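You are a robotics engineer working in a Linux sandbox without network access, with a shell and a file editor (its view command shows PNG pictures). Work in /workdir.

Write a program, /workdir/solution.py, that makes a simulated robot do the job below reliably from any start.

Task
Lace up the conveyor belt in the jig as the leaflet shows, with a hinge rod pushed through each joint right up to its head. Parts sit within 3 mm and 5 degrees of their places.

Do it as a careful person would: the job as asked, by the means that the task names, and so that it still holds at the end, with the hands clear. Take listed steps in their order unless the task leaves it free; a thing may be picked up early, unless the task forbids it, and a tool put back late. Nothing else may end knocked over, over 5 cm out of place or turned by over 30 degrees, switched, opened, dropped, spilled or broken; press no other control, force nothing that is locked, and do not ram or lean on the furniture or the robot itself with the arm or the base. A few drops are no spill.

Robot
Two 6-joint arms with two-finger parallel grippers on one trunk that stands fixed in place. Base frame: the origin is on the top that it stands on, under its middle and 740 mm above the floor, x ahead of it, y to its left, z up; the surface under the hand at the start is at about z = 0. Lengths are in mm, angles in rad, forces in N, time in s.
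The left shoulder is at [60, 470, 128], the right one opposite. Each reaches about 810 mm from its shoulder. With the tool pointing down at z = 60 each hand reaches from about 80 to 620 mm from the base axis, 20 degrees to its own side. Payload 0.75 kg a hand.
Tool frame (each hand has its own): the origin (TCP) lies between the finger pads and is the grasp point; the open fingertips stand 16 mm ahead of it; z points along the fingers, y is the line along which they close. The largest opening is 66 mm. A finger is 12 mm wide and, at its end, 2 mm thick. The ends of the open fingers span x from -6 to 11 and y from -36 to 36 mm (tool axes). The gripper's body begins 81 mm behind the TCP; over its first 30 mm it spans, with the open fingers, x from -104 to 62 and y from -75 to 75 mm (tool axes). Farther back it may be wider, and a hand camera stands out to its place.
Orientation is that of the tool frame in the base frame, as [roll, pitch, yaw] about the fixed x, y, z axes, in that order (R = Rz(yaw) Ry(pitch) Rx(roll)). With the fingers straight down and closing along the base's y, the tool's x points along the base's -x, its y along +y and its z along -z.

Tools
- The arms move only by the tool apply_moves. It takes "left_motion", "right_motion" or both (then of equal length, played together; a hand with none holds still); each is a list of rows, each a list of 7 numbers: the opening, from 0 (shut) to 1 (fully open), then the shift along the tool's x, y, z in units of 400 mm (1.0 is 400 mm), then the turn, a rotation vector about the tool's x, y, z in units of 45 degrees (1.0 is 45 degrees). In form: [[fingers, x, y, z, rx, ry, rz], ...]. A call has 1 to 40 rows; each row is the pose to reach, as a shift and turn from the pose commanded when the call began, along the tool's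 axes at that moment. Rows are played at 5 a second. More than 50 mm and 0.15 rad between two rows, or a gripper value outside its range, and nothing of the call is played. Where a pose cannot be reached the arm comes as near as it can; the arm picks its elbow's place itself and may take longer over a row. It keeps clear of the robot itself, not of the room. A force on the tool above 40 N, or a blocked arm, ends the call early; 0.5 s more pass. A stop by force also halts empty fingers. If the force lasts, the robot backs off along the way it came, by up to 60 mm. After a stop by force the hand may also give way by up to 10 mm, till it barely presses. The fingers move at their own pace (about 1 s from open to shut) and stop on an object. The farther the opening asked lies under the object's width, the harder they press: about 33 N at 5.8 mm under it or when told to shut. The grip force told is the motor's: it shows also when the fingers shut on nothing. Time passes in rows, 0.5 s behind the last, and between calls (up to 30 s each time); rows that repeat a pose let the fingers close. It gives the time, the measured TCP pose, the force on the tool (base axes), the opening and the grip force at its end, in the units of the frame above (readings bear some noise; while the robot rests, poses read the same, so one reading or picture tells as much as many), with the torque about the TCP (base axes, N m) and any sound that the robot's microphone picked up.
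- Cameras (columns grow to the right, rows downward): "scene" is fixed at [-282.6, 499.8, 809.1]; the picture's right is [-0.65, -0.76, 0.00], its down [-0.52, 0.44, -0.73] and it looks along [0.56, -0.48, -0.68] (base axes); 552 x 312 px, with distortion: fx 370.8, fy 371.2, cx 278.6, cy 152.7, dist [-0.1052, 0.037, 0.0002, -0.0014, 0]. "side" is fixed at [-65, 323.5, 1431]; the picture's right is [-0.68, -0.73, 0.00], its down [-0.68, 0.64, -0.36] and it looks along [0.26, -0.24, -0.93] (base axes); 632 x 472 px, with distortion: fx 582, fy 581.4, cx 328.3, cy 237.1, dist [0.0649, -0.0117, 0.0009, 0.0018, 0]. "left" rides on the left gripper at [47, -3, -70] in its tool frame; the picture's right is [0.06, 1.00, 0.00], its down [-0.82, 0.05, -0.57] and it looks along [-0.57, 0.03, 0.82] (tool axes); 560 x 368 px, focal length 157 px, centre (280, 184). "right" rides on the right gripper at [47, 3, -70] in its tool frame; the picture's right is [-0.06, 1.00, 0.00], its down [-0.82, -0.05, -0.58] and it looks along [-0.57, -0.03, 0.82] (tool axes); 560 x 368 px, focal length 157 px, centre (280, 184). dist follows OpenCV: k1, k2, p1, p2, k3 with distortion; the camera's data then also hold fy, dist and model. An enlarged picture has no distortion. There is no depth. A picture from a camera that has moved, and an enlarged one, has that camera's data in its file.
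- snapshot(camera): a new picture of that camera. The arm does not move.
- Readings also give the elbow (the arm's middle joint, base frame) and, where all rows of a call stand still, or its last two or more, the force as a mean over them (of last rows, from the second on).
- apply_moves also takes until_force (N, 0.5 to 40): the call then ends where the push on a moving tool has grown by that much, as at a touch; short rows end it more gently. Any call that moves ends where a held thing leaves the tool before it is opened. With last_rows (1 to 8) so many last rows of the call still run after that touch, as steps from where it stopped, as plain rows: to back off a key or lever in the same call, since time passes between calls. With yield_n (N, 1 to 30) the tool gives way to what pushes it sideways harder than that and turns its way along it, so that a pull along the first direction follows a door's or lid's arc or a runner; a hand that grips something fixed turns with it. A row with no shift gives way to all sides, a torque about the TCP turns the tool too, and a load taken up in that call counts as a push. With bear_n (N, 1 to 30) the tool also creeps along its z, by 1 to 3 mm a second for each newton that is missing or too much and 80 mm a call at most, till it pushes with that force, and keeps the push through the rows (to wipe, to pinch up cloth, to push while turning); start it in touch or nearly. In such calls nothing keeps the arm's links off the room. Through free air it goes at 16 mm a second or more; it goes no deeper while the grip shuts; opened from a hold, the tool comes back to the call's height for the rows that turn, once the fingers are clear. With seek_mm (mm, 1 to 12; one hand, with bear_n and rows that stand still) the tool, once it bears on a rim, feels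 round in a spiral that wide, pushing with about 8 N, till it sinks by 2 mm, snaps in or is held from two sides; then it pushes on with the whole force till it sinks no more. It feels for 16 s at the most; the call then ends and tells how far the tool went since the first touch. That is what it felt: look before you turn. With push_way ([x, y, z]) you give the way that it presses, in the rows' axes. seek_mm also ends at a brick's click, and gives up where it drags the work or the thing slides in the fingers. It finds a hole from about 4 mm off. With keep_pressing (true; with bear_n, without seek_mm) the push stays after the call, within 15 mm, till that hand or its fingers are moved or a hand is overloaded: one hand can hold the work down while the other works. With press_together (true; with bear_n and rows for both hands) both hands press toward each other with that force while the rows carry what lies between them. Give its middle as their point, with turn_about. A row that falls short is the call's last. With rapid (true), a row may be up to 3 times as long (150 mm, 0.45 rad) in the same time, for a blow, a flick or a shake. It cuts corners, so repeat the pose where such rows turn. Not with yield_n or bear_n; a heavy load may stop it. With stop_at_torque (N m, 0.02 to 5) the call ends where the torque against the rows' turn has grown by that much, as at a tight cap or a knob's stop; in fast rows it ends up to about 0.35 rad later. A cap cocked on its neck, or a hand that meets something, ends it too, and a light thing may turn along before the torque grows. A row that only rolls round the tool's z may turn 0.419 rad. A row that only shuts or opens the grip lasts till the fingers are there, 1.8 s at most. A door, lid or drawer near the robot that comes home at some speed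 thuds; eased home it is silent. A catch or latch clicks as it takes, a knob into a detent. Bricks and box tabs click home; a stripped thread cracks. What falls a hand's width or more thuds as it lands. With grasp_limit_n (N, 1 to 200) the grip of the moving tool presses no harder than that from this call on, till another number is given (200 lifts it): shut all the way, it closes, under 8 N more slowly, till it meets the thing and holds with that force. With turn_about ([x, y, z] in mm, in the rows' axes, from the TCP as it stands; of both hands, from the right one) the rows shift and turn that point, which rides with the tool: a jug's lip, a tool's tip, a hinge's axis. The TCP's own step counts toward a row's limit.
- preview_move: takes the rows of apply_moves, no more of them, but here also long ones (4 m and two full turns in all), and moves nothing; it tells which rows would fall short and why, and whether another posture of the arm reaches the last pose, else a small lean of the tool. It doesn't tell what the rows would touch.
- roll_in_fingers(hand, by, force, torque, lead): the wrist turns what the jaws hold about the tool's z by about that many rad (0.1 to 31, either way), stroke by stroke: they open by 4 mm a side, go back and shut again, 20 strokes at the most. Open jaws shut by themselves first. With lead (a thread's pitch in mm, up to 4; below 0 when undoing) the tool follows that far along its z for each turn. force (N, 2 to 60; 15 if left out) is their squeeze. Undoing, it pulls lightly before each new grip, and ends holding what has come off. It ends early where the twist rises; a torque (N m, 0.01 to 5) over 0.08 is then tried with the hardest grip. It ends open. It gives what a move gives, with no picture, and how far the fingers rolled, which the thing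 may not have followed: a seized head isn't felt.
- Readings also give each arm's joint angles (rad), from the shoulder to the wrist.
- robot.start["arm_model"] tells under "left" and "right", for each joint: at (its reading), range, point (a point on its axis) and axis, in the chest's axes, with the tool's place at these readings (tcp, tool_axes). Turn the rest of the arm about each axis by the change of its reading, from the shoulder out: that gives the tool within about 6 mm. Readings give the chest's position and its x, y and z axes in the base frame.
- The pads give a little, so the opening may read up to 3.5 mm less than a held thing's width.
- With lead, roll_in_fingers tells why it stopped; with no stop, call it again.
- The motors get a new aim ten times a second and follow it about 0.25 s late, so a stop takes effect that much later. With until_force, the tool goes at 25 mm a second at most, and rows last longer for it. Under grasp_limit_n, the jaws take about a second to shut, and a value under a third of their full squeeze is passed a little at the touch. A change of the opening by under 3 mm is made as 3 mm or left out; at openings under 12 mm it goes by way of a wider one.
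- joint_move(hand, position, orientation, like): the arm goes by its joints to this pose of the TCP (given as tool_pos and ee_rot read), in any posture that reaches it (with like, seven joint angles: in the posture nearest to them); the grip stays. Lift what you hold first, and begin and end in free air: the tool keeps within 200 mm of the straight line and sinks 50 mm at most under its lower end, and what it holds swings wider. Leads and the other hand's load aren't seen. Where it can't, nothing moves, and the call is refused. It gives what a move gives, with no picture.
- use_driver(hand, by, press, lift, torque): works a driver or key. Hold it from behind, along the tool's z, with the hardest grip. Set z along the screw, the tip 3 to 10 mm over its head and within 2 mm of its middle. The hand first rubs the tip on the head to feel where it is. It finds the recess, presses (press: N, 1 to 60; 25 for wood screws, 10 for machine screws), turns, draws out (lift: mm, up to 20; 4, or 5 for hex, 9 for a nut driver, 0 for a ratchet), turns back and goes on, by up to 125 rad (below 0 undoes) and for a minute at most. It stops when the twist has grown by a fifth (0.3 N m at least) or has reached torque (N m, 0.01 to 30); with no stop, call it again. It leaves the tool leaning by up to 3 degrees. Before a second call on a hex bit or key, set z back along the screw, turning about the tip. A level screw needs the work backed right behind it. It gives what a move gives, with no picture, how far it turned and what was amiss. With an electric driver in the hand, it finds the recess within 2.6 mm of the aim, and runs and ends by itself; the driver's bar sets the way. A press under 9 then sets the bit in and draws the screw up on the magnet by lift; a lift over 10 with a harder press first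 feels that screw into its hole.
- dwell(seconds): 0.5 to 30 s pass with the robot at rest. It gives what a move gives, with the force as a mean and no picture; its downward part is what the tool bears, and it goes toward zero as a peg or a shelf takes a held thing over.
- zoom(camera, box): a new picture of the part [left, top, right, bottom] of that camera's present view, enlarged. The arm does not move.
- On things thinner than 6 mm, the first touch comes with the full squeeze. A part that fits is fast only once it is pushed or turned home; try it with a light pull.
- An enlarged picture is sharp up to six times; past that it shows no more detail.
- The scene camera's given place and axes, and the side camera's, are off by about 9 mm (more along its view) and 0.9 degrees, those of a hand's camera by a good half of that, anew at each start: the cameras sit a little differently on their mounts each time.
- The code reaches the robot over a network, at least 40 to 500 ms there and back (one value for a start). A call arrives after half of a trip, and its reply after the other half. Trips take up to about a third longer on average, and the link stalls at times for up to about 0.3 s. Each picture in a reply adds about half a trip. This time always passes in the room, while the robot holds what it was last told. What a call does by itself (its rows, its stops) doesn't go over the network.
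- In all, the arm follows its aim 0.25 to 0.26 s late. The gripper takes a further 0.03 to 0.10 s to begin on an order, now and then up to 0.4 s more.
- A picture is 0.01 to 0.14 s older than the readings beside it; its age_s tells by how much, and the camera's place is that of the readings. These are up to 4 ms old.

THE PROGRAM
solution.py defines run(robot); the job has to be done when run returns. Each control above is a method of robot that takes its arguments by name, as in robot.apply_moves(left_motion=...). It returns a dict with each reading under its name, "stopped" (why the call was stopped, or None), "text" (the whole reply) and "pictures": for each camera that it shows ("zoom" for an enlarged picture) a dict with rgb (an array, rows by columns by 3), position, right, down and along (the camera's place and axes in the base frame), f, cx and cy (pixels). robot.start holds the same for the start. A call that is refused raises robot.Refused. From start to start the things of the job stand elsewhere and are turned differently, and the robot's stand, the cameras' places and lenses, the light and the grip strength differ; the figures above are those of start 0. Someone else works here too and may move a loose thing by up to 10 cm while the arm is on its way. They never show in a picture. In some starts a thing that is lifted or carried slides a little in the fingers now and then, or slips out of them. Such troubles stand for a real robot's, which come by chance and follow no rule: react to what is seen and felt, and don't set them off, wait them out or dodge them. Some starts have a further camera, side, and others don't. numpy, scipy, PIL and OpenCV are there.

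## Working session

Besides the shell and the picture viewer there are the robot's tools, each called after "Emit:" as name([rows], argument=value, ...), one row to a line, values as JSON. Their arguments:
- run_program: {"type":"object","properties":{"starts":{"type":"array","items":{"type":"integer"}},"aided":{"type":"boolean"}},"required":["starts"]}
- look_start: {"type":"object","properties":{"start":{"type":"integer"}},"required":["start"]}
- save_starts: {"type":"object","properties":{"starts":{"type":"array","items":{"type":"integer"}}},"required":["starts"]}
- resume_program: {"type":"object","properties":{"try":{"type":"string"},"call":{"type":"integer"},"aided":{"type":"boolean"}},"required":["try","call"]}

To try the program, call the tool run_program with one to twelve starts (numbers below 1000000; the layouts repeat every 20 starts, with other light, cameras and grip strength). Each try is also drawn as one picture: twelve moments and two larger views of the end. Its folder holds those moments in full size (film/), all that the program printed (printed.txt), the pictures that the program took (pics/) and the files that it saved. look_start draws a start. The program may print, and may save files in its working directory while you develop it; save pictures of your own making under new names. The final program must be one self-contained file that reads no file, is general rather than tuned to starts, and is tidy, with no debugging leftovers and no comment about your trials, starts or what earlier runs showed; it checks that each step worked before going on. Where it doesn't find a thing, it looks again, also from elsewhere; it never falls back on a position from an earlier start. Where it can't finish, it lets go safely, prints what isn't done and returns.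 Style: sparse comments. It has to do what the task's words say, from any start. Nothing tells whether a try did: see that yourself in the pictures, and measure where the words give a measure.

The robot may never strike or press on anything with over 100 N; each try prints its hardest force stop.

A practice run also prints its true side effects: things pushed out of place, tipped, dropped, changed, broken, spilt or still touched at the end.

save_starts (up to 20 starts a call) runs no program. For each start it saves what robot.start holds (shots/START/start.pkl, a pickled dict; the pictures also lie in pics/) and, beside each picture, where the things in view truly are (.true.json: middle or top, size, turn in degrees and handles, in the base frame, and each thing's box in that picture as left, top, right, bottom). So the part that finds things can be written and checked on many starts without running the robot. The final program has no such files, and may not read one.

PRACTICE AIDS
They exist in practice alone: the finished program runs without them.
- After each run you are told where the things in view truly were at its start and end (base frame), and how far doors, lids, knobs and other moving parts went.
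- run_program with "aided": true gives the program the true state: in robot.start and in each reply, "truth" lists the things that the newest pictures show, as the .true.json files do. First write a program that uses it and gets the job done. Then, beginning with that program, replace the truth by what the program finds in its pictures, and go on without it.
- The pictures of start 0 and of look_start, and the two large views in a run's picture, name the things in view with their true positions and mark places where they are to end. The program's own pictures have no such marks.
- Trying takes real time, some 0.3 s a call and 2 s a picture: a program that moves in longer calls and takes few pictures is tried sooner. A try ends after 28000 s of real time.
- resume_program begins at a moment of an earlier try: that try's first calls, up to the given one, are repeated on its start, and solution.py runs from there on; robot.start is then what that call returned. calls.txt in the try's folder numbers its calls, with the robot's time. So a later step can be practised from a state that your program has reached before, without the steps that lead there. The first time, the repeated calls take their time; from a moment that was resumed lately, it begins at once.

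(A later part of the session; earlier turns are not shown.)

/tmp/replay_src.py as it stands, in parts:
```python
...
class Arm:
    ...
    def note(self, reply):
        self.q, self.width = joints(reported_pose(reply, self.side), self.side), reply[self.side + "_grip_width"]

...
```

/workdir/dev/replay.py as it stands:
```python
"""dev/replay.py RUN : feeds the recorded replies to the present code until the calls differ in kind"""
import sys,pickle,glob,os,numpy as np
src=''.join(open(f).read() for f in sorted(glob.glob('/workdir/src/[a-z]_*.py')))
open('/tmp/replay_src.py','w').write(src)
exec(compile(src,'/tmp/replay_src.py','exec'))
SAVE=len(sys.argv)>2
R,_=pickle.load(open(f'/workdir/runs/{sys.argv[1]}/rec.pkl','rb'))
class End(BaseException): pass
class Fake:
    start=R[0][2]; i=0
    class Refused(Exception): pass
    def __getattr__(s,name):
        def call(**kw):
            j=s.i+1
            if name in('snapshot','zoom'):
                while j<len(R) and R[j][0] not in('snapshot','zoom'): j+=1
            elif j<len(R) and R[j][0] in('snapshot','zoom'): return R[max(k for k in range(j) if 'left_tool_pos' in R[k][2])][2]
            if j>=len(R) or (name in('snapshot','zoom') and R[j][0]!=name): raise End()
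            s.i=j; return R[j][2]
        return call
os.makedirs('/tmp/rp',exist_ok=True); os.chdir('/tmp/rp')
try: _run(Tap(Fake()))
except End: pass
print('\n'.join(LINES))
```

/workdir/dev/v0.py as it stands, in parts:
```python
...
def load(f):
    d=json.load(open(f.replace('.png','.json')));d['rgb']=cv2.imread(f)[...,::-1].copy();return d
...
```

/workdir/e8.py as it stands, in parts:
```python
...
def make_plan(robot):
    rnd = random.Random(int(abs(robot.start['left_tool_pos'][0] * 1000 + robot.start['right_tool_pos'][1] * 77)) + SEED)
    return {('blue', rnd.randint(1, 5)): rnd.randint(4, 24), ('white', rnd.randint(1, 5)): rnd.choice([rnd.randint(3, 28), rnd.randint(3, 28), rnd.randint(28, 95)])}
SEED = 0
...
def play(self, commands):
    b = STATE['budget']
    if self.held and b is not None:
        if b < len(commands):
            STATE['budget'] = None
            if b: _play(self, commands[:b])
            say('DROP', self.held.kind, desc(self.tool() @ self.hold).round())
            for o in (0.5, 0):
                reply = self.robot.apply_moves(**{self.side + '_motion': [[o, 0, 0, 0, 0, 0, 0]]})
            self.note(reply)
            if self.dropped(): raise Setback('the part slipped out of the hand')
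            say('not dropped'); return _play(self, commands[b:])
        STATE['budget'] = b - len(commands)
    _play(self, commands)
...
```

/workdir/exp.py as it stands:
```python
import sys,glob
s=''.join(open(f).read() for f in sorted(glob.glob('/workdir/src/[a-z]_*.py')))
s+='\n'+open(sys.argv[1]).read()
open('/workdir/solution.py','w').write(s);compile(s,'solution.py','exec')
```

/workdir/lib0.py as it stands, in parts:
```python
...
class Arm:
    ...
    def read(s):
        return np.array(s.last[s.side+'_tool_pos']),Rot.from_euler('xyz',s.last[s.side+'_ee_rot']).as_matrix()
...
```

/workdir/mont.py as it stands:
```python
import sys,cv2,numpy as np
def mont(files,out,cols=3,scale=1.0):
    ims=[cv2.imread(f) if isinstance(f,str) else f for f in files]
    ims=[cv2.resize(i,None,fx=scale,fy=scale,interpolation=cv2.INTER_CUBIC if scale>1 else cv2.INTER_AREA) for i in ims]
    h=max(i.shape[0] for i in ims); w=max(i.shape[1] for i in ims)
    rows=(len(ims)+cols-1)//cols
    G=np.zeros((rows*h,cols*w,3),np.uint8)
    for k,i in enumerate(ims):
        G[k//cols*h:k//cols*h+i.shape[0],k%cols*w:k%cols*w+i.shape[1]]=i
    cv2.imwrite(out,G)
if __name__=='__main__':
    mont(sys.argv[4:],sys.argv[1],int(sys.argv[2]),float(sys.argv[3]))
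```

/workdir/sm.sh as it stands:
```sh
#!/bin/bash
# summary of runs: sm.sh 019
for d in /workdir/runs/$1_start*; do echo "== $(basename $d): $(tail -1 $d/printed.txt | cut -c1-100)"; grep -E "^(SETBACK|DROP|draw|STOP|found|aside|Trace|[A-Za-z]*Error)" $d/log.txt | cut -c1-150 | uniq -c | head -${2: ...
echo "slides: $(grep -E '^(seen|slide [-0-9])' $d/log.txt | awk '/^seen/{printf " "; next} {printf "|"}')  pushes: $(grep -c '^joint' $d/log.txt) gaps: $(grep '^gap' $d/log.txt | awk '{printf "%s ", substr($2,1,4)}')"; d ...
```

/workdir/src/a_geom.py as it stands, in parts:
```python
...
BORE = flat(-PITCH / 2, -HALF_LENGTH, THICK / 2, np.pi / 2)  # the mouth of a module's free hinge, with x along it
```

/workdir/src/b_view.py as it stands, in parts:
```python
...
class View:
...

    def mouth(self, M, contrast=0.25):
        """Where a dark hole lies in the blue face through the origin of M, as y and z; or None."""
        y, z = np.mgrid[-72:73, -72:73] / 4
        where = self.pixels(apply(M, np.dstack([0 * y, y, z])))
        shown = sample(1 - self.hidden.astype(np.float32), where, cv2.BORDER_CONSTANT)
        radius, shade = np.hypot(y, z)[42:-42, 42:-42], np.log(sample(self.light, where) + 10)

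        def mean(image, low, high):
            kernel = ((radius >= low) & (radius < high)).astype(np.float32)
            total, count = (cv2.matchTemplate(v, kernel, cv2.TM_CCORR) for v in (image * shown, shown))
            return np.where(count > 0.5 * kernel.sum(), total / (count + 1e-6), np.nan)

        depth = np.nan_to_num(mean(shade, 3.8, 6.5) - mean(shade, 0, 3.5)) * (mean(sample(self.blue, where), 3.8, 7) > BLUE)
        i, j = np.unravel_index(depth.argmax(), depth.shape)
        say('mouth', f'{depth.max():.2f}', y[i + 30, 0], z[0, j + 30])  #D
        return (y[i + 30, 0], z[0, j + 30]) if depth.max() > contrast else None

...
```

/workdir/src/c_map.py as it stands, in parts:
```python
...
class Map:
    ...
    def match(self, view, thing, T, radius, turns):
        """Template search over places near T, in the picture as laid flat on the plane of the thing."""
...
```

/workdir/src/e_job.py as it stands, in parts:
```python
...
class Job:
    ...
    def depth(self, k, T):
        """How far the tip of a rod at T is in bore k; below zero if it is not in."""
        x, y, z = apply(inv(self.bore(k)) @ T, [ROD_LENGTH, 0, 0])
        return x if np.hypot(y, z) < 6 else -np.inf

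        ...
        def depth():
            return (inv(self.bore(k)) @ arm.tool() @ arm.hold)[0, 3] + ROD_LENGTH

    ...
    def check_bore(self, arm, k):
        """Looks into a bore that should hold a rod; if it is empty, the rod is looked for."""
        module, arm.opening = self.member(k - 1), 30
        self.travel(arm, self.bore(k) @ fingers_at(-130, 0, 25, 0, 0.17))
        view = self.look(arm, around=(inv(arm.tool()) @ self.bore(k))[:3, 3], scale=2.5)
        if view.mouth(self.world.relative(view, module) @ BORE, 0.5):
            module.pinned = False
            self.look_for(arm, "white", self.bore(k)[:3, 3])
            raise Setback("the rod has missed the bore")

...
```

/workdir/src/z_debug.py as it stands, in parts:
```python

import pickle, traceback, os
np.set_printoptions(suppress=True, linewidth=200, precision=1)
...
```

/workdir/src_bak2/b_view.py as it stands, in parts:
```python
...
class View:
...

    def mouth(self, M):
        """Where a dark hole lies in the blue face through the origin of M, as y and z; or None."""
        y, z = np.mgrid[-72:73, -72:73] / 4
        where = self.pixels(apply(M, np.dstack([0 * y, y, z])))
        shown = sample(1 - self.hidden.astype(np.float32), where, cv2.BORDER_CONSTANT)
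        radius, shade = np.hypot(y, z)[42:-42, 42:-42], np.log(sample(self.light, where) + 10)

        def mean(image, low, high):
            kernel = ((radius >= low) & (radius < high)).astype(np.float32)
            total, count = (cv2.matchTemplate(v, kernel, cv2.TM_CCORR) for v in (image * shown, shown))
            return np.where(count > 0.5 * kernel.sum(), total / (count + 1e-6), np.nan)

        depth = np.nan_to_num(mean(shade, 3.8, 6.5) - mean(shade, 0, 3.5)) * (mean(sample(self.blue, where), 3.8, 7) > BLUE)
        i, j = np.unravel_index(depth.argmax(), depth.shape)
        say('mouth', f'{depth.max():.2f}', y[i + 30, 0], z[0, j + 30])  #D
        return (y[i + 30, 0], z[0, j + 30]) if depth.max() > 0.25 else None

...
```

```bash
cd /workdir && sed -i 's/^except End: pass/except (End,KeyError): pass/' dev/replay.py && OPENBLAS_NUM_THREADS=1 python dev/replay.py 021_start23 | cut -c1-330 | head -24; grep -B3 -A3 "^mouth 0.2" runs/0{19,20,21}_start*/log.txt | cut -c1-140
```

```text
Setback: the part is no longer where it was
Setback: the hand did not come down on the part
route [66.8]
route [68.]
  [3] call 7 r end*:0.25/4/s0.5 flat*:0.41/6/s0.6 flat*:0.96/37/s0.4 rod*:0.97/37/s0.1 rod*:0.99/38/s0.1 rod*:0.99/37/s0.1 rod*:0.99/37/s0.1 rod*:0.95/36/s0.3
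route [56.2]
REVERSED [ 342. -124.   25.   -0.    0.  -79.]
  [4] call 9 r rod:0.98/58/s0.5 rod:1.00/60/s0.7 rod:0.98/60/s0.8 rod:1.00/46/s0.7 rod:0.92/55/s0.9 rev:1.00/58 rod*:1.00/58/s0.3 flat:0.91/27/s1.1 end*:0.93/16/s0.4 rod*:0.44/17/s0.2
route [43.5]
route [58.8]
  [5] call 12 l end0:0.52/8/s0.4 end0*:0.53/8/s0.4 flat*:0.99/80/s0.8 flat*:0.97/57/s1.3
route [49.6]
  [6] call 14 l flat:0.93/96/s1.3 end0:0.80/18/s1.1 flat:0.96/22/s0.5 flight*:0.98/104/s1.5 flat*:0.88/74/s0.2 flat*:0.40/8/s1.3 flight*:0.45/11/s0.4
route [31.1]
  [7] call 16 l end0:0.95/57/s1.1 flat:0.91/45/s1.9 flat:0.99/99/s2.0 rod:0.93/75/s1.7 rev:0.88/69 rod:0.91/68/s0.7 rev:0.87/62 rod:0.91/38/s0.5 rev:0.98/37 flat*:0.44/11/s1.3 flight*:0.44/11/s1.3 flat*:0.14/8/s0.1 flight*:0.24/15/s0.2
route [6.7]
  [8] call 19 l flat:0.91/108/s0.8 flight:0.99/71/s0.7 flat:0.84/82/s1.2 end0:1.00/53/s2.0 flat*:0.21/7/s0.2 flight*:0.24/8/s1.6
route [7.6]
  [9] call 22 l flat:0.92/102/s0.7 end0:0.96/43/s1.2 flat:0.71/53/s1.1 flat*:0.70/52/s1.0 flat:0.92/50/s0.9 flat:1.00/16/s1.4 flat*:0.50/14/s0.3 flight*:0.50/14/s0.3
map flat[176. -63.  89.]-304 rod[ 234. -300.  101.]0 rod[ 270. -292.  101.]0 rod[ 304. -286.  101.]0 rod[ 338. -279.  101.]0 rod[ 373. -272.  101.]0 end[356.  57.  -0.]0 flight[352. 439.  63.]100 flat[320. 286.  21.]-90 flight[511. 326.  97.]17 flat[ 40. 228.  96.]-19
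grip left [ 352.  439.   -0.    0.   -0. -117.] [9.5, 15] cost 0
route [27.7]
  [10] call 25 l flight:0.95/184/s0.7 flight:0.97/104/s1.0
  [11] call 27 l flight:0.86/239/s1.1
runs/021_start28/log.txt-  [44] call 175 r rod:0.88/26/s1.0 flight1:1.00/13/s0.6
runs/021_start28/log.txt-tip [-15.7  -3.4 -11.2  -1.2  13.8  -0.2]
runs/021_start28/log.txt-  [45] call 177 r flight1:0.97/11/s1.0
runs/021_start28/log.txt:mouth 0.27 -10.25 -4.5
runs/021_start28/log.txt-bore [-25.7   7.8   7.3   4.9  -1.4  -2.5]
runs/021_start28/log.txt-hold 0.74 n 20 [ 0.8 -0.2  0.1 -0.   0.   0.3] w 4.8
runs/021_start28/log.txt-  [46] call 181 r flight1:0.72/11/s2.7 flight1*:0.72/11/s2.7
runs/021_start28/log.txt:mouth 0.24 -10.5 -3.5
runs/021_start28/log.txt-aimed [-9.8 -4.6 -1.9 -0.6  0.4  0.1]
runs/021_start28/log.txt-in 8 0 0 -1.6 [-5.1, -9.8, 1.0]
runs/021_start28/log.txt-in 8 0 1.5 7.3 [-5.2, -2.1, 0.9]
```

```bash
cd /workdir && python - <<'E'
p='/workdir/src/b_view.py'; s=open(p).read()
s=s.replace("def mouth(self, M, contrast=0.25):","def mouth(self, M):").replace("if depth.max() > contrast else None","if depth.max() > 0.5 else None")
open(p,'w').write(s)
p='/workdir/src/e_job.py'; s=open(p).read()
s=s.replace("@ BORE, 0.5):","@ BORE):")
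open(p,'w').write(s)
p='/workdir/src/z_debug.py'; s=open(p).read()
s=s.replace("import pickle, traceback, os","import pickle, traceback, os, warnings\nwarnings.simplefilter('ignore')")
open(p,'w').write(s)
p='/workdir/e8.py'; s=open(p).read()
s=s.replace("return {('blue', rnd.randint(1, 5)): rnd.randint(4, 24), ('white', rnd.randint(1, 5)): rnd.choice([rnd.randint(3, 28), rnd.randint(3, 28), rnd.randint(28, 95)])}",
"return {('blue', rnd.randint(1, 3)): rnd.randint(12, 26), ('blue', rnd.randint(4, 6)): rnd.randint(12, 26), ('white', rnd.randint(1, 2)): rnd.randint(25, 100), ('white', rnd.randint(3, 5)): rnd.randint(25, 100)}")
s=s.replace('''            for o in (0.5, 0):
                reply = self.robot.apply_moves(**{self.side + '_motion': [[o, 0, 0, 0, 0, 0, 0]]})
            self.note(reply)
''','''            self.note(self.robot.apply_moves(**{self.side + '_motion': [[0.45, 0, 0, 0, 0, 0, 0]] * 2}))
            self.width, self.opening = 0.0, 30
''')
open(p,'w').write(s)
E
python exp.py e8.py; sed -i 's/\^(SETBACK|DROP/^(SETBACK|REVERSED|stretch|DROP/' sm.sh
```

```text
(no output)
```

Emit:
run_program(starts=[23,24,29,31,32,33])

```text
start 23: the program ran to its end; ended at 899 s after 450 calls; force stops 0; side effects: none; picture: runs/022_start23/film.png
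truly, at the start (base frame, mm): flight module middle [350.0, 436.0, 26.0], turned -27.0 degrees; hinge rod middle [219.0, -227.0, 25.0], turned 11.0 degrees; flat belt module middle [176.0, -65.0, 8.0], turned 179.0 degrees; hinge rod middle [255.0, -219.0, 25.0], turned -169.0 degrees; flat belt module middle [319.0, 283.0, 8.0], turned -68.0 degrees; hinge rod middle [289.0, -213.0, 25.0], turned -169.0 degrees; flight module middle [508.0, 324.0, 26.0], turned -173.0 degrees; hinge rod middle [324.0, -206.0, 25.0], turned -169.0 degrees; flat belt module middle [41.0, 224.0, 8.0], turned -173.0 degrees; hinge rod middle [358.0, -199.0, 25.0], turned -169.0 degrees; rod rack middle [289.0, -213.0, 13.0], turned -79.0 degrees; probe chart middle [534.0, -805.0, 133.0], turned -90.0 degrees
truly, at the end (base frame, mm): flight module middle [205.0, 56.0, 54.0], turned -90.0 degrees; hinge rod middle [223.0, 52.0, 35.0], turned 0.0 degrees; flat belt module middle [242.0, 56.0, 36.0], turned 90.0 degrees; hinge rod middle [261.0, 53.0, 35.0], turned 180.0 degrees; flat belt module middle [167.0, 56.0, 36.0], turned -90.0 degrees; hinge rod middle [298.0, 53.0, 35.0], turned 180.0 degrees; flight module middle [317.0, 56.0, 54.0], turned -90.0 degrees; hinge rod middle [336.0, 52.0, 36.0], turned 180.0 degrees; flat belt module middle [280.0, 56.0, 36.0], turned 90.0 degrees; hinge rod middle [186.0, 53.0, 35.0], turned 180.0 degrees; rod rack middle [284.0, -216.0, 13.0], turned -79.0 degrees
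Setback: the part slipped out of the hand
Setback: the part slipped out of the hand
Setback: the part slipped out of the hand
Setback: the rod did not go in
Setback: the part slipped out of the hand
The belt is laced.

start 24: the program ran to its end; ended at 1256 s after 732 calls; force stops 12, the hardest at 53 N; side effects: none; picture: runs/022_start24/film.png
truly, at the start (base frame, mm): flight module middle [294.0, 396.0, 26.0], turned 5.0 degrees; hinge rod middle [326.0, -268.0, 25.0], turned -9.0 degrees; flat belt module middle [91.0, 56.0, 8.0], turned -87.0 degrees; hinge rod middle [362.0, -273.0, 25.0], turned 171.0 degrees; flat belt module middle [424.0, -126.0, 8.0], turned -8.0 degrees; hinge rod middle [397.0, -278.0, 25.0], turned 171.0 degrees; flight module middle [556.0, 315.0, 26.0], turned 177.0 degrees; hinge rod middle [432.0, -283.0, 25.0], turned 171.0 degrees; flat belt module middle [285.0, 256.0, 8.0], turned 167.0 degrees; hinge rod middle [466.0, -288.0, 25.0], turned 171.0 degrees; rod rack middle [396.0, -279.0, 13.0], turned -99.0 degrees
truly, at the end (base frame, mm): flight module middle [417.0, 5.0, 54.0], turned -90.0 degrees; hinge rod middle [323.0, 3.0, 35.0], turned 0.0 degrees; flat belt module middle [342.0, 6.0, 36.0], turned 90.0 degrees; hinge rod middle [361.0, 2.0, 35.0], turned -180.0 degrees; flat belt module middle [265.0, 6.0, 36.0], turned 90.0 degrees; hinge rod middle [399.0, 2.0, 35.0], turned -180.0 degrees; flight module middle [304.0, 6.0, 54.0], turned -90.0 degrees; hinge rod middle [444.0, -90.0, 4.0], turned 88.0 degrees; flat belt module middle [380.0, 6.0, 36.0], turned -90.0 degrees; hinge rod middle [436.0, 1.0, 36.0], turned 180.0 degrees; rod rack middle [392.0, -280.0,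 13.0], turned -99.0 degrees
Setback: the part slipped out of the hand
Setback: the rod did not go in
Setback: the rod has missed the bore
Setback: the part slipped out of the hand
Setback: the part slipped out of the hand
Setback: the left arm was stopped
Setback: the part is no longer where it was
Setback: the part slipped out of the hand
Setback: the knuckles did not mesh
Setback: the knuckles did not mesh
Setback: the knuckles did not mesh
Setback: the part is no longer where it was
Setback: no rod was found
Setback: the right arm was stopped
Setback: the right arm was stopped
Setback: the right arm was stopped
Setback: the right arm was stopped
Setback: the right arm was stopped
Setback: the right arm was stopped
Setback: the right arm was stopped
Setback: the right arm was stopped
Setback: the right arm was stopped
Setback: the right arm was stopped
Setback: the right arm was stopped
Setback: the right arm was stopped
Not done: rod 5

start 29: the program ran to its end; ended at 967 s after 540 calls; force stops 0; side effects: none; picture: runs/022_start29/film.png
truly, at the start (base frame, mm): flight module middle [272.0, 400.0, 26.0], turned 144.0 degrees; hinge rod middle [153.0, -338.0, 25.0], turned 26.0 degrees; flat belt module middle [99.0, 128.0, 8.0], turned -158.0 degrees; hinge rod middle [185.0, -322.0, 25.0], turned -154.0 degrees; flat belt module middle [237.0, 179.0, 8.0], turned -94.0 degrees; hinge rod middle [217.0, -306.0, 25.0], turned -154.0 degrees; flight module middle [548.0, 154.0, 26.0], turned 55.0 degrees; hinge rod middle [248.0, -290.0, 25.0], turned -154.0 degrees; flat belt module middle [370.0, 174.0, 8.0], turned -107.0 degrees; hinge rod middle [279.0, -275.0, 25.0], turned -154.0 degrees; rod rack middle [216.0,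 -307.0, 13.0], turned -64.0 degrees; leaflet middle [571.0, -173.0, 133.0], turned -96.0 degrees
truly, at the end (base frame, mm): flight module middle [367.0, -45.0, 54.0], turned -90.0 degrees; hinge rod middle [271.0, -47.0, 35.0], turned 0.0 degrees; flat belt module middle [329.0, -44.0, 36.0], turned -91.0 degrees; hinge rod middle [406.0, -161.0, 4.0], turned 44.0 degrees; flat belt module middle [290.0, -44.0, 36.0], turned -90.0 degrees; hinge rod middle [309.0, -47.0, 35.0], turned 180.0 degrees; flight module middle [252.0, -44.0, 54.0], turned 90.0 degrees; hinge rod middle [347.0, -52.0, 35.0], turned 180.0 degrees; flat belt module middle [213.0, -44.0, 36.0], turned -90.0 degrees; hinge rod middle [386.0, -48.0, 36.0], turned 180.0 degrees; rod rack middle [213.0, -308.0, 13.0], turned -64.0 degrees; leaflet middle [571.0, -173.0, 133.0], turned -96.0 degrees; family tray lid middle [305.0, 745.0, 14.0], turned 0.0 degrees
Setback: the part slipped out of the hand
Setback: the part slipped out of the hand
Setback: the rod did not go in
Setback: the part slipped out of the hand
Setback: the part slipped out of the hand
Setback: the part is no longer where it was
Setback: the part is no longer where it was
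Setback: the part is no longer where it was
Setback: the part is no longer where it was
Setback: the part is no longer where it was
Setback: the part is no longer where it was
Setback: the part is no longer where it was
Setback: the part is no longer where it was
Setback: the part is no longer where it was
Setback: the part is no longer where it was
Setback: the part is no longer where it was
Setback: the part is no longer where it was
Setback: the part is no longer where it was
Setback: the part is no longer where it was
Not done: rod 5

start 31: the program ran to its end; ended at 1462 s after 771 calls; force stops 1, the hardest at 41 N; side effects: none; picture: runs/022_start31/film.png
truly, at the start (base frame, mm): flight module middle [237.0, 354.0, 26.0], turned 158.0 degrees; hinge rod middle [169.0, -266.0, 25.0], turned -9.0 degrees; flat belt module middle [72.0, 180.0, 8.0], turned 179.0 degrees; hinge rod middle [205.0, -271.0, 25.0], turned 171.0 degrees; flat belt module middle [195.0, 193.0, 8.0], turned -93.0 degrees; hinge rod middle [240.0, -277.0, 25.0], turned 171.0 degrees; flight module middle [450.0, 230.0, 26.0], turned -47.0 degrees; hinge rod middle [275.0, -282.0, 25.0], turned 171.0 degrees; flat belt module middle [318.0, 165.0, 8.0], turned -86.0 degrees; hinge rod middle [309.0, -288.0, 25.0], turned 171.0 degrees; rod rack middle [239.0, -277.0, 13.0], turned -99.0 degrees; family tray lid middle [255.0, 745.0, 14.0], turned 0.0 degrees; leaflet middle [519.0, -102.0, 133.0], turned -93.0 degrees
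truly, at the end (base frame, mm): flight module middle [317.0, -46.0, 54.0], turned -90.0 degrees; hinge rod middle [223.0, -48.0, 35.0], turned 0.0 degrees; flat belt module middle [242.0, -45.0, 36.0], turned 90.0 degrees; hinge rod middle [261.0, -48.0, 35.0], turned 180.0 degrees; flat belt module middle [166.0, -44.0, 36.0], turned -90.0 degrees; hinge rod middle [185.0, -47.0, 35.0], turned 0.0 degrees; flight module middle [204.0, -44.0, 54.0], turned 90.0 degrees; hinge rod middle [298.0, -50.0, 35.0], turned 0.0 degrees; flat belt module middle [280.0, -45.0, 36.0], turned -90.0 degrees; hinge rod middle [337.0, -48.0, 36.0], turned 0.0 degrees; rod rack middle [236.0, -277.0, 13.0], turned -99.0 degrees; leaflet middle [526.0, -99.0, 133.0], turned -92.0 degrees; family tray lid middle [255.0, 745.0, 14.0], turned 0.0 degrees
Setback: the part slipped out of the hand
Setback: the part slipped out of the hand
Setback: the part slipped out of the hand
Setback: the rod has missed the bore
Setback: the fingers did not close on the part
Setback: the joint is not closed
Setback: the rod did not go in
Setback: the part slipped out of the hand
Setback: the rod lies the other way round
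Setback: the rod did not go in
Setback: the part slipped out of the hand
Setback: the module had to be laid aside first
Setback: the knuckles did not mesh
Setback: the part is no longer where it was
Setback: the right arm was stopped
Setback: the part is no longer where it was
The belt is laced.

start 32: the program ran to its end; ended at 747 s after 425 calls; force stops 0; side effects: none; picture: runs/022_start32/film.png
truly, at the start (base frame, mm): flight module middle [238.0, 381.0, 26.0], turned -41.0 degrees; hinge rod middle [247.0, -441.0, 25.0], turned -6.0 degrees; flat belt module middle [25.0, 192.0, 8.0], turned -157.0 degrees; hinge rod middle [284.0, -445.0, 25.0], turned 174.0 degrees; flat belt module middle [257.0, 185.0, 8.0], turned -96.0 degrees; hinge rod middle [318.0, -449.0, 25.0], turned 174.0 degrees; flight module middle [559.0, 216.0, 26.0], turned 142.0 degrees; hinge rod middle [353.0, -453.0, 25.0], turned 174.0 degrees; flat belt module middle [387.0, 183.0, 8.0], turned -83.0 degrees; hinge rod middle [388.0, -457.0, 25.0], turned 174.0 degrees; rod rack middle [318.0, -449.0, 13.0], turned -96.0 degrees; leaflet middle [573.0, -137.0, 133.0], turned -94.0 degrees
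truly, at the end (base frame, mm): flight module middle [367.0, -44.0, 54.0], turned -90.0 degrees; hinge rod middle [236.0, -47.0, 35.0], turned 0.0 degrees; flat belt module middle [217.0, -44.0, 36.0], turned 90.0 degrees; hinge rod middle [274.0, -48.0, 35.0], turned 180.0 degrees; flat belt module middle [330.0, -44.0, 36.0], turned -90.0 degrees; hinge rod middle [311.0, -48.0, 35.0], turned 180.0 degrees; flight module middle [255.0, -44.0, 54.0], turned -90.0 degrees; hinge rod middle [348.0, -47.0, 35.0], turned 0.0 degrees; flat belt module middle [292.0, -44.0, 36.0], turned -90.0 degrees; hinge rod middle [386.0, -48.0, 36.0], turned 180.0 degrees; rod rack middle [317.0, -449.0, 13.0], turned -96.0 degrees; leaflet middle [573.0, -137.0, 133.0], turned -94.0 degrees; family tray lid middle [305.0, 745.0, 14.0], turned 0.0 degrees
Setback: the part slipped out of the hand
Setback: the part slipped out of the hand
Setback: the part slipped out of the hand
Setback: the part slipped out of the hand
The belt is laced.

start 33: the program ran to its end; ended at 756 s after 425 calls; force stops 0; side effects: none; picture: runs/022_start33/film.png
truly, at the start (base frame, mm): flight module middle [527.0, 392.0, 26.0], turned -81.0 degrees; hinge rod middle [198.0, -225.0, 25.0], turned -14.0 degrees; flat belt module middle [86.0, 219.0, 8.0], turned 151.0 degrees; hinge rod middle [233.0, -234.0, 25.0], turned 166.0 degrees; flat belt module middle [271.0, 241.0, 8.0], turned -88.0 degrees; hinge rod middle [267.0, -243.0, 25.0], turned 166.0 degrees; flight module middle [300.0, 418.0, 26.0], turned 73.0 degrees; hinge rod middle [301.0, -252.0, 25.0], turned 166.0 degrees; flat belt module middle [394.0, 190.0, 8.0], turned 92.0 degrees; hinge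 rod middle [335.0, -260.0, 25.0], turned 166.0 degrees; rod rack middle [267.0, -243.0, 13.0], turned -104.0 degrees
truly, at the end (base frame, mm): flight module middle [418.0, 6.0, 54.0], turned -90.0 degrees; hinge rod middle [286.0, 3.0, 35.0], turned 0.0 degrees; flat belt module middle [380.0, 6.0, 36.0], turned 90.0 degrees; hinge rod middle [323.0, 3.0, 35.0], turned 180.0 degrees; flat belt module middle [342.0, 6.0, 36.0], turned -90.0 degrees; hinge rod middle [361.0, 3.0, 35.0], turned 180.0 degrees; flight module middle [305.0, 6.0, 54.0], turned -90.0 degrees; hinge rod middle [399.0, 3.0, 35.0], turned 180.0 degrees; flat belt module middle [267.0, 6.0, 36.0], turned 90.0 degrees; hinge rod middle [436.0, 2.0, 36.0], turned 180.0 degrees; rod rack middle [263.0, -244.0, 13.0], turned -104.0 degrees
Setback: the part slipped out of the hand
Setback: the part slipped out of the hand
Setback: the part slipped out of the hand
Setback: the part slipped out of the hand
The belt is laced.
```

```bash
cd /workdir && ./sm.sh 022 45 | cut -c1-125 | grep -v "slipped out" ; python - <<'E'
import pickle,re,collections
R,_=pickle.load(open('/workdir/runs/022_start33/rec.pkl','rb'))
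c=collections.Counter()
for n,k,r in R:
    for l in r.get('text','').split('\n'):
        if not re.match(r'(left|right|chest|time_s)',l): c[re.sub(r'[-\d.]+','#',l)[:80]]+=1
print(c.most_common(8))
E
```

```text
== 022_start23: The belt is laced.
      1 DROP flight [310. 307.  42.  -0.   0. 133.]
      1 found flat[312. 307.  16.   0.  -0. 134.]
      1 DROP rod [ 297. -172.   36.    0.   -0.   89.]
      1 DROP rod [ 297. -136.   31.    1.    1.   89.]
      1 SETBACK advance (4,) the rod did not go in
      1 DROP flat [147. -37.  42.   0.   0. 155.]
      1 found flat[151. -50.  23. -17.  -7. 160.]
      1 draw clear 16 [ 0 -1  0]
      1 stretch [ 2.4  0.5  0.1 -0.  -0.  -0. ]
slides:  | | | | |  pushes: 14 gaps: 34.8 0.31 43.2 -0.2 33.5 -0.1 35.0 0.42 34.5 0.49 
== 022_start24: Not done: rod 5
      1 REVERSED [ 445. -204.   25.   -0.    0.  -97.]
      1 DROP rod [ 441. -169.   34.    1.    1.   91.]
      1 SETBACK advance (2,) the rod did not go in
      1 found rod[ 557. -116.  -10.    0.   -0.  154.]
      1 SETBACK advance (2,) the rod has missed the bore
      1 DROP rod [ 439. -226.   61.   -0.   -0.   91.]
      1 REVERSED [ 534. -122.   21.   -0.    6.  151.]
      1 found rod[ 440. -225.   19.    0.   -1.   92.]
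      1 REVERSED [384. -38.   6.   0.  -9. -30.]
      1 REVERSED [ 518. -116.   25.   -0.    8.  150.]
      1 DROP flat [203.  65.  57.  -0.  -0.  95.]
      1 found flat[205.  71.  25.  19.  11. -79.]
      1 draw clear 36 [-1  0  0]
      1 STOP 292 None time_s: 490.8
      1 SETBACK advance (5,) the left arm was stopped
      1 SETBACK advance (7,) the part is no longer where it was
      1 draw clear 4 [ 0 -1  0]
      1 DROP flat [327. -77. 104.   2.   6. 172.]
      1 found flat[ 331. -115.   24.  -19.   -4.  170.]
      3 SETBACK advance (7,) the knuckles did not mesh
      1 aside 0.0 [130.  80.   0.   0.   0. 169.]
      1 REVERSED [375. -36.  14.   0. -11. -31.]
      1 REVERSED [ 489. -115.   40.    0.    8.  153.]
      1 REVERSED [347. -74.  27.  -2.  -0.   1.]
      1 SETBACK advance (10,) the part is no longer where it was
      1 SETBACK advance (10,) no rod was found
      1 STOP 599 stopped in row 5 (right hand): the force on the tool passed its limit at 48 N (the readings are from after t
      1 SETBACK advance (10,) the right arm was stopped
      1 STOP 611 stopped in row 7 (right hand): the force on the tool passed its limit at 48 N (the readings are from after t
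      1 SETBACK advance (10,) the right arm was stopped
      1 STOP 623 stopped in row 7 (right hand): the force on the tool passed its limit at 47 N (the readings are from after t
      1 SETBACK advance (10,) the right arm was stopped
      1 STOP 635 stopped in row 7 (right hand): the force on the tool passed its limit at 46 N (the readings are from after t
      1 SETBACK advance (10,) the right arm was stopped
      1 STOP 647 stopped in row 7 (right hand): the force on the tool passed its limit at 44 N (the readings are from after t
      1 SETBACK advance (10,) the right arm was stopped
      1 STOP 658 stopped in row 6 (right hand): the force on the tool passed its limit at 52 N (the readings are from after t
      1 SETBACK advance (10,) the right arm was stopped
      1 STOP 670 stopped in row 7 (right hand): the force on the tool passed its limit at 49 N (the readings are from after t
      1 SETBACK advance (10,) the right arm was stopped
      1 STOP 682 stopped in row 7 (right hand): the force on the tool passed its limit at 41 N (the readings are from after t
slides:  | | | | |||||| |||||| |||||| |  pushes: 20 gaps: None None 37.6 0.22 37.0 -0.0 33.3 -0.1 38.6 0.03 
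== 022_start29: Not done: rod 5
      1 DROP rod [ 385. -236.   33.   -0.   -0.   89.]
      1 DROP flat [298. -52.  37.  -0.  -0.  -1.]
      1 found flat[297. -53.  30.   0.   2. 178.]
      1 SETBACK advance (4,) the rod did not go in
      1 DROP flight [ 430.  142.   40.    1.    1. -103.]
      1 found flat[427. 142.  10.   9.  -1.  77.]
      1 DROP rod [ 269. -285.   90.    0.   -0.   90.]
      1 found rod[ 179. -128.   31.    0.   -1.   89.]
      1 REVERSED [ 179. -128.   31.    0.   -1.   89.]
      1 found rod[ 374. -116.   -7.    0.   -0.  -54.]
      1 SETBACK advance (10,) the part is no longer where it was
      1 found rod[ 366. -110.   -3.    0.   -1.  -54.]
      1 SETBACK advance (10,) the part is no longer where it was
      1 found rod[ 363. -106.   -6.    0.   -1.  -54.]
      1 SETBACK advance (10,) the part is no longer where it was
      1 found rod[ 368. -116.   -2.   -0.   -2.  -55.]
      1 SETBACK advance (10,) the part is no longer where it was
      1 found rod[ 362. -106.   -4.    0.   -1.  -54.]
      1 SETBACK advance (10,) the part is no longer where it was
      1 found rod[ 365. -114.   -4.   -0.   -2.  -54.]
      1 SETBACK advance (10,) the part is no longer where it was
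      1 found rod[ 362. -105.   -5.    0.   -0.  -54.]
      1 SETBACK advance (10,) the part is no longer where it was
      1 found rod[ 363. -109.   -4.   -0.   -1.  -54.]
      1 SETBACK advance (10,) the part is no longer where it was
      1 found rod[ 365. -108.   -7.   -0.    0.  -54.]
      1 SETBACK advance (10,) the part is no longer where it was
      1 found rod[ 365. -110.   -7.    0.   -0.  -54.]
      1 SETBACK advance (10,) the part is no longer where it was
      1 found rod[ 367. -113.   -6.    0.   -1.  -55.]
      1 SETBACK advance (10,) the part is no longer where it was
      1 found rod[ 364. -110.   -6.    0.   -3.  -54.]
      1 SETBACK advance (10,) the part is no longer where it was
      1 found rod[ 365. -109.   -7.    0.   -1.  -54.]
      1 SETBACK advance (10,) the part is no longer where it was
      1 found rod[ 365. -112.   -7.    0.   -2.  -54.]
      1 SETBACK advance (10,) the part is no longer where it was
slides:  | | | | |  pushes: 17 gaps: 34.2 0.31 34.0 0.09 35.3 -1.6 34.6 0.23 
== 022_start31: The belt is laced.
      1 DROP flight [233. 245.  39.  -0.   0. 155.]
      1 found flight[232. 244.  13.   7. -14. 150.]
      1 STOP 53 stopped in row 7 (left hand): the held thing left the tool; the commanded pose is now the measured one time_s
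      1 found flight[ 407.  228.   28. -180.   60.   24.]
      1 DROP rod [ 339. -260.  105.   -0.   -0.   90.]
      1 found rod[ 324. -152.    9.    0.   -1.  -56.]
      1 REVERSED [ 324. -152.    9.    0.   -1.  -56.]
      1 found rod[ 327. -138.   59.    0.    3.   88.]
      1 SETBACK advance (2,) the rod has missed the bore
      1 SETBACK advance (2,) the fingers did not close on the part
      1 SETBACK advance (2,) the joint is not closed
      1 SETBACK advance (2,) the rod did not go in
      1 DROP rod [ 305. -204.   36.   -0.    0.   91.]
      1 REVERSED [ 303. -203.   37.    0.   -0.   90.]
      1 SETBACK advance (4,) the rod lies the other way round
      1 SETBACK advance (4,) the rod did not go in
      1 DROP flat [218.  95.  57.   0.  -1.  84.]
      1 found flight[ 219.   95.    2.    1.    4. -104.]
      1 aside 17.1887338539247 [288. 240.   6.  -0.  17.  -5.]
      1 found flight[293. 239.  -1.  -1.  -0.  -2.]
      1 SETBACK advance (6,) the module had to be laid aside first
      1 SETBACK advance (6,) the knuckles did not mesh
      1 found flight[220.  94.   1.   1.   3.  76.]
      1 SETBACK advance (7,) the part is no longer where it was
      1 draw clear 8 [0 1 0]
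      1 STOP 697 stopped in row 7 (right hand): the force on the tool passed its limit at 41 N (the readings are from after t
      1 SETBACK advance (10,) the right arm was stopped
      1 found rod[ 215. -161.   45.    0.    8.   90.]
      1 SETBACK advance (10,) the part is no longer where it was
      1 stretch [ 0.1 -0.2  0.2  0.  -0.  -0. ]
slides:  | | | |||||| | ||||  pushes: 32 gaps: None None 33.6 0.37 15.7 3.18 -0.4 None -0.1 34.2 1.01 0.31 None 0.89 
== 022_start32: The belt is laced.
      1 DROP flight [275. 236.  40.  -0.  -1. 129.]
      1 found flight[273. 236.  17.  -0.   0. -51.]
      1 DROP rod [ 386. -203.   35.    0.   -0.   90.]
      1 DROP rod [ 346. -306.   40.    0.   -0.   90.]
      1 found rod[ 345. -307.    1.    0.   -3.   89.]
      1 DROP flat [136.  38.  54.   0.  -0.  32.]
      1 found flight[137.  37.   0.  -0.  -4.  -7.]
      1 draw clear 8 [-1  0  0]
      1 stretch [ 1.4  0.5 -0.2  0.   0.  -0. ]
slides:  | | | | |  pushes: 17 gaps: 32.9 0.42 29.9 -0.0 32.2 0.30 31.8 0.33 32.4 0.30 
== 022_start33: The belt is laced.
      1 DROP flight [374. 160.  53.   0.   0.  54.]
      1 found flight[375. 162.  15. -11.  -7.  64.]
      1 DROP rod [ 399. -167.   36.    0.    0.   90.]
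      1 DROP flat [289. 141.  83.   0.   0.  -1.]
      1 found flat[ 285.  145.   22.   18.   -1. -149.]
      1 draw clear 12 [0 1 0]
      1 DROP rod [ 323. -248.   38.    1.    0.   89.]
      1 found rod[ 323. -249.   27.    0.    8.   90.]
      1 stretch [ 1.9 -0.6  0.4 -0.  -0.  -0. ]
slides:  | | | | |  pushes: 16 gaps: 33.6 0.33 35.0 -0.8 34.2 -0.1 34.2 0.24 32.8 0.40 
[('taken', 93), ('# times; it has an f, cx and cy of its own', 29)]
```

```bash
cd /workdir && for s in 24 29 31; do grep -B1 -E "^found rod|^REVERSED" runs/022_start$s/log.txt | grep -E "^  \[|found|REV" | cut -c1-200 | head -12; echo; done
```

```text
REVERSED [ 445. -204.   25.   -0.    0.  -97.]
  [33] call 122 r flat:0.80/93/s9.9 flat*:0.80/93/s9.9 flight1:0.97/31/s0.6 rod:0.99/36/s0.7 rod:0.99/30/s0.1 end0:1.00/9/s0.3 rod:0.99/25/s0.5 rod:0.96/17/s0.4 flat:0.96/39/s2.3 rod*:0.80/45/s0.2
found rod[ 557. -116.  -10.    0.   -0.  154.]
REVERSED [ 534. -122.   21.   -0.    6.  151.]
  [39] call 141 r flat:0.71/78/s9.9 flat*:0.77/88/s10.3 end0:1.00/10/s0.1 rod:0.95/41/s1.0 rev:0.87/38 flight1:0.91/26/s0.6 rod:1.00/105/s0.6 rod:0.90/105/s0.4 rev:0.86/98 rod:0.83/88/s1.0 rev:0.79/81
found rod[ 440. -225.   19.    0.   -1.   92.]
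  [60] call 219 r rod:1.00/82/s0.9 rod:1.00/32/s0.7 rod:0.69/29/s1.3 rod*:0.70/29/s1.4 rev:0.61/23 flat:0.45/15/s6.2 flat*:0.46/15/s6.3 rod:0.62/29/s0.1 rod*:0.62/29/s0.1 rev:0.66/29 flight1:0.91/11/s
REVERSED [384. -38.   6.   0.  -9. -30.]
REVERSED [ 518. -116.   25.   -0.    8.  150.]
  [130] call 478 r rod:0.98/80/s0.7 rod:1.00/33/s1.4 rod:0.89/27/s3.1 rev:0.93/27 flight1:1.00/11/s1.6
REVERSED [375. -36.  14.   0. -11. -31.]
  [131] call 480 r rod:0.94/80/s0.3 rev:0.81/70 rod:0.87/24/s1.5 rev:0.64/16 rod:0.85/30/s2.9 rev:0.90/32 rod*:1.00/40/s1.5 flight1:1.00/14/s0.7

  [110] call 391 r flat3:1.00/9/s0.2 flat5:1.00/27/s0.5 flight1:1.00/12/s0.4 rod:0.89/106/s1.1 rev:0.83/98 end0:1.00/10/s1.3 rod*:0.79/39/s0.2
found rod[ 179. -128.   31.    0.   -1.   89.]
REVERSED [ 179. -128.   31.    0.   -1.   89.]
  [125] call 454 r flat5:0.95/51/s0.7 rod*:0.13/6/s0.9 rod*:0.50/25/s0.1 rod*:1.00/22/s0.0 rod*:0.26/18/s0.2
found rod[ 374. -116.   -7.    0.   -0.  -54.]
  [128] call 461 r end0:0.90/8/s0.4 flight1:0.83/9/s0.1 rod*:0.97/65/s0.4
found rod[ 366. -110.   -3.    0.   -1.  -54.]
  [131] call 468 r end0:1.00/9/s0.4 flight1:0.61/9/s0.5 flight1*:0.28/8/s0.4 rod*:0.96/62/s0.3
found rod[ 363. -106.   -6.    0.   -1.  -54.]
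  [133] call 473 r end0:1.00/11/s0.1 rod*:0.90/72/s0.7
found rod[ 368. -116.   -2.   -0.   -2.  -55.]
  [136] call 480 r flight1:0.70/9/s1.8 flight1*:0.68/8/s0.8 rod*:0.95/61/s0.2

  [39] call 108 r rod:1.00/94/s0.4 rod:0.99/94/s0.9 rod:1.00/96/s0.3 rod:0.99/99/s0.5 flight1:1.00/20/s0.7 rod*:0.89/72/s0.3
found rod[ 324. -152.    9.    0.   -1.  -56.]
REVERSED [ 324. -152.    9.    0.   -1.  -56.]
  [53] call 168 r flight1:0.80/50/s0.7 end0:0.83/15/s0.8 flat:0.98/28/s1.6 flat:1.00/18/s0.9 flight:0.96/51/s1.2 rod*:0.78/72/s1.0
found rod[ 327. -138.   59.    0.    3.   88.]
  [94] call 330 r rod:0.87/33/s0.4 rev:0.89/31 rod:0.90/95/s1.0 rev:0.84/90 rod:0.83/94/s0.6 rev:0.76/85 rod:0.88/106/s0.9 rev:0.84/103 flight1:0.76/10/s1.2 flight:0.99/22/s1.0
REVERSED [ 303. -203.   37.    0.   -0.   90.]
  [192] call 716 r flight4:0.71/6/s0.4 flight4*:0.43/19/s3.0 flat5:0.94/62/s0.8 rod*:0.83/65/s1.6 rod*:0.74/75/s1.0 rod*:0.35/16/s1.2
found rod[ 215. -161.   45.    0.    8.   90.]
```

```bash
cd /workdir && python mont.py /tmp/m.png 3 1 runs/022_start24/v033.jpg runs/022_start24/v131.jpg runs/022_start29/v110.jpg runs/022_start29/v128.jpg runs/022_start29/v129.jpg runs/022_start31/v192.jpg
```

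```text
(no output)
```

View /tmp/m.png

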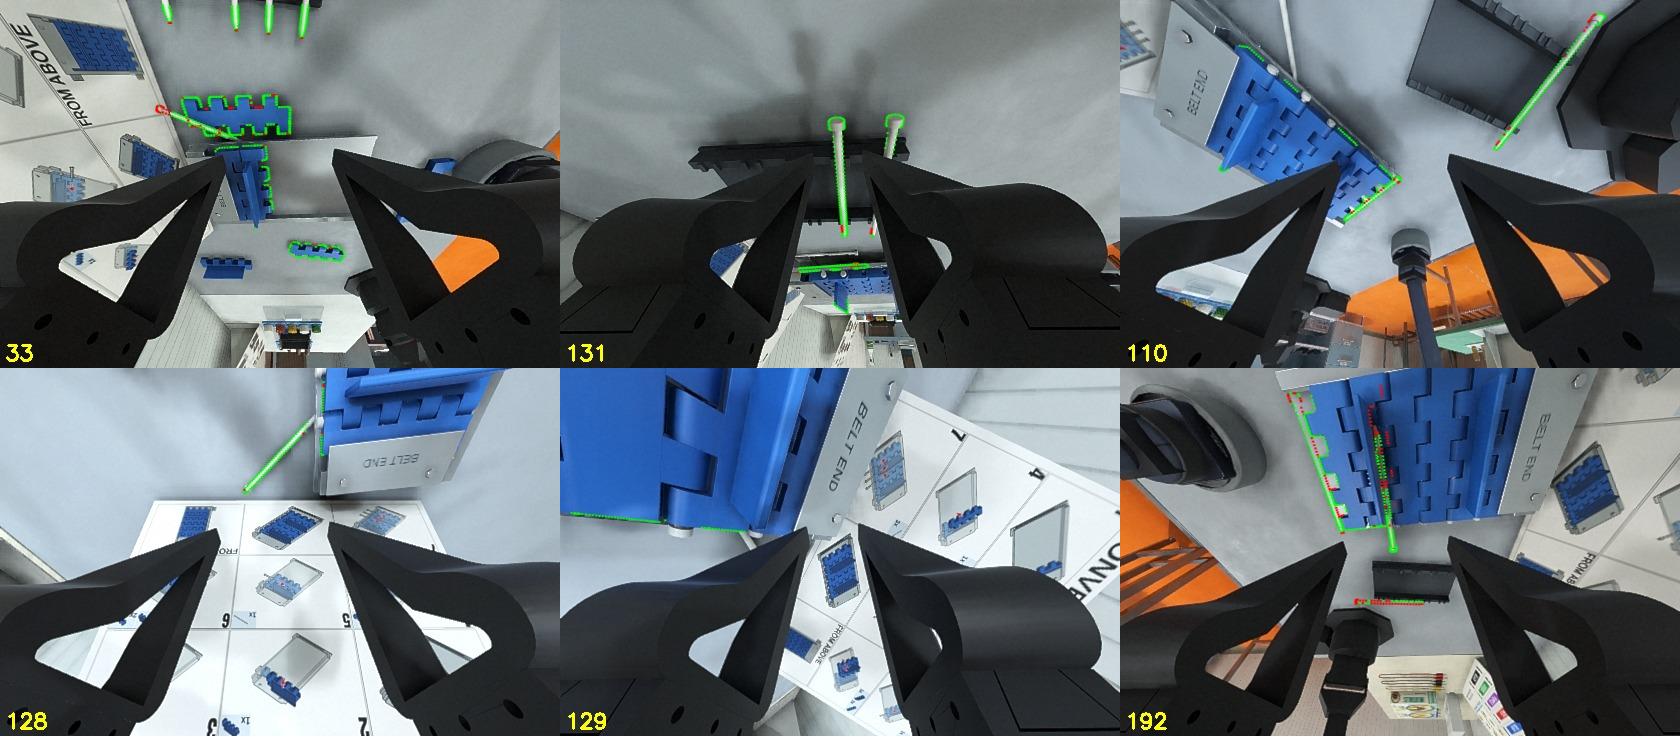

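```bash
cd /workdir && grep -B32 -m1 "did not mesh" runs/022_start24/log.txt | grep -v "^route\|fallen" | cut -c1-150; echo;  grep -B16 -A14 -m1 "did not mesh" runs/022_start31/log.txt | grep -v "^route\|fallen" | cut -c1-150
```

```text
joint 3 [ 0.3 -0.   0.1]
joint 4 [-0.4 -0.1 -0.6]
grip right [ 331. -115.   24.   19.    4.  -10.] [9.5, 15] cost 6
  [101] call 364 r flat:0.90/144/s1.3 rod:0.98/160/s1.2 rod:0.94/46/s0.9 rev:0.77/41 rod:0.10/8/s3.2 rod*:0.09/8/s5.3 flat2:1.00/14/s0.5 flight1:0.97/
  [102] call 366 r flat:0.99/175/s0.8 rod:0.09/7/s2.7 rod*:0.08/6/s2.6 flight4:0.94/24/s0.5 flight1:0.95/20/s0.6 rod:0.96/61/s0.5
  [103] call 368 r flat:0.95/163/s1.0 rod:0.06/4/s4.1 flight4:0.97/20/s1.1 flat2:1.00/15/s0.4 flight1:0.93/25/s0.6 rod:0.97/103/s0.4
  [104] call 370 r flat:0.95/202/s1.1 flight4:0.96/14/s1.5 flat2:0.89/15/s0.6 flight1:0.92/37/s1.0 rod:0.92/63/s0.6 rev:0.75/57
  [105] call 373 r flat:0.93/238/s0.6 flat2:0.90/18/s0.2 flight1:1.00/10/s0.8
pick err [ 1.3 -0.4  0.1] [ 330.9 -114.4   25.4  -19.7   -4.   170.1]
width 17.6
hold 0.96 n 227 [ 0.6 -1.3  0.3 -0.1 -0.1  0. ] w 17.6
  [106] call 376 r rod:0.15/6/s2.4 rod*:0.14/6/s3.1 flight1:0.95/37/s0.2
hold 0.97 n 331 [ 0.   0.1  0.1  0.  -0.  -0. ] w 17.6
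  [107] call 378 r flight4:0.90/114/s1.1
hover [-28.5  -2.3  27.2   0.1   0.2   0.4]
hold 0.94 n 320 [-0.  0.  0.  0.  0.  0.] w 17.6
  [108] call 380 r flight4:0.88/98/s0.9
hold 0.94 n 313 [-0. -0. -0.  0.  0.  0.] w 17.6
  [109] call 382 r flight4:0.91/111/s0.6
seen [-26.1  -1.5   1.3  -0.6   0.1  -0.1]
slide 2.2 [-13.5  -1.4  -0.3  -1.    0.4   0. ]
slide 1 [-17.4  -1.   -0.4  -0.9   0.4   0.5]
slide 3.5 [-18.6  -1.4  -0.7  -1.5   0.6   0.2]
slide 0 [-12.   -1.1  -0.5  -0.1   0.3   0.1]
slide home [-6.1 -0.8 -0.4 -0.5  0.1  0.6]
slide 2.2 [-16.7  -1.2  -0.9  -1.    0.4   0.2]
slide -1.2 [-14.1  -1.3  -0.7  -0.1   0.1   0.4]
SETBACK advance (7,) the knuckles did not mesh

  [137] call 501 l flat:0.76/62/s2.8
hold 0.82 n 247 [ 0.   0.  -0.1  0.1  0.2 -0.1] w 17.3
  [138] call 503 l flat3:0.89/120/s1.3 flat:0.77/49/s2.0 rod:0.97/74/s1.2 rod:0.95/51/s1.4 rev:0.80/52
hover [-29.4   1.6  20.6   0.1   0.9   0.2]
hold 0.85 n 264 [-0.2  0.9  2.8  2.8 -2.3  1. ] w 17.7
  [139] call 505 l flat3:0.76/83/s0.8 rod:0.96/58/s0.9 rod:0.91/32/s1.1 rev:0.53/25
hold 0.84 n 241 [-0.6  1.4  4.1  4.1 -6.9  2.8] w 18.4
  [140] call 507 l flat3:0.81/100/s0.3 rod:0.96/65/s0.7 rod:0.93/39/s0.9 rev:0.64/35
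seen [-25.5   0.9   8.1   4.4  -6.9   3. ]
slide 2.2 [-18.   -2.1   0.9  -0.8   0.5  -0.5]
slide 1 [-17.2  -2.6   0.3  -0.6   0.7  -0.2]
slide 3.5 [-18.8  -2.2   0.1  -0.7   0.5  -0.7]
slide 0 [-17.6  -3.    0.2  -0.2   0.4  -0.2]
slide 2.2 [-18.4  -2.5  -0.   -0.6   0.6  -0.5]
slide -1.2 [-20.6  -3.3   0.3  -0.1   0.6  -0.8]
SETBACK advance (6,) the knuckles did not mesh
hold 0.87 n 269 [ 0.3 -0.3 -3.2 -3.5 -0.4  0.8] w 17.3
  [141] call 521 l flat3:0.77/114/s0.5 rod:0.93/89/s1.3 rev:0.86/79 rod:0.97/76/s1.4
hold 0.87 n 276 [ 0.  -0.  -0.1  0.  -0.1 -0. ] w 17.3
  [142] call 523 l flat3:0.86/94/s0.4 rod:0.97/89/s0.3 rod:0.96/65/s1.3
hover [-28.7  -5.6  28.6  -0.1   0.1   0. ]
hold 0.87 n 272 [-0.   0.   0.  -0.1  0.1 -0. ] w 17.3
  [143] call 525 l flat3:0.82/44/s0.5 rod:0.96/69/s0.4 rod:0.90/37/s0.7 rev:0.57/29
hold 0.85 n 261 [ 0.  -0.   0.1 -0.1  0.1 -0. ] w 17.3
  [144] call 527 l flat3:0.79/82/s0.6 rod:0.98/59/s0.3 rod:0.85/24/s0.3 rev:0.40/17
seen [-25.2  -0.9   2.4  -0.3  -0.   -0. ]
slide 2.2 [-12.2   0.1   1.   -0.2   0.2  -0. ]
slide home [-3.9 -0.   1.5 -0.3  0.2 -0.2]
```

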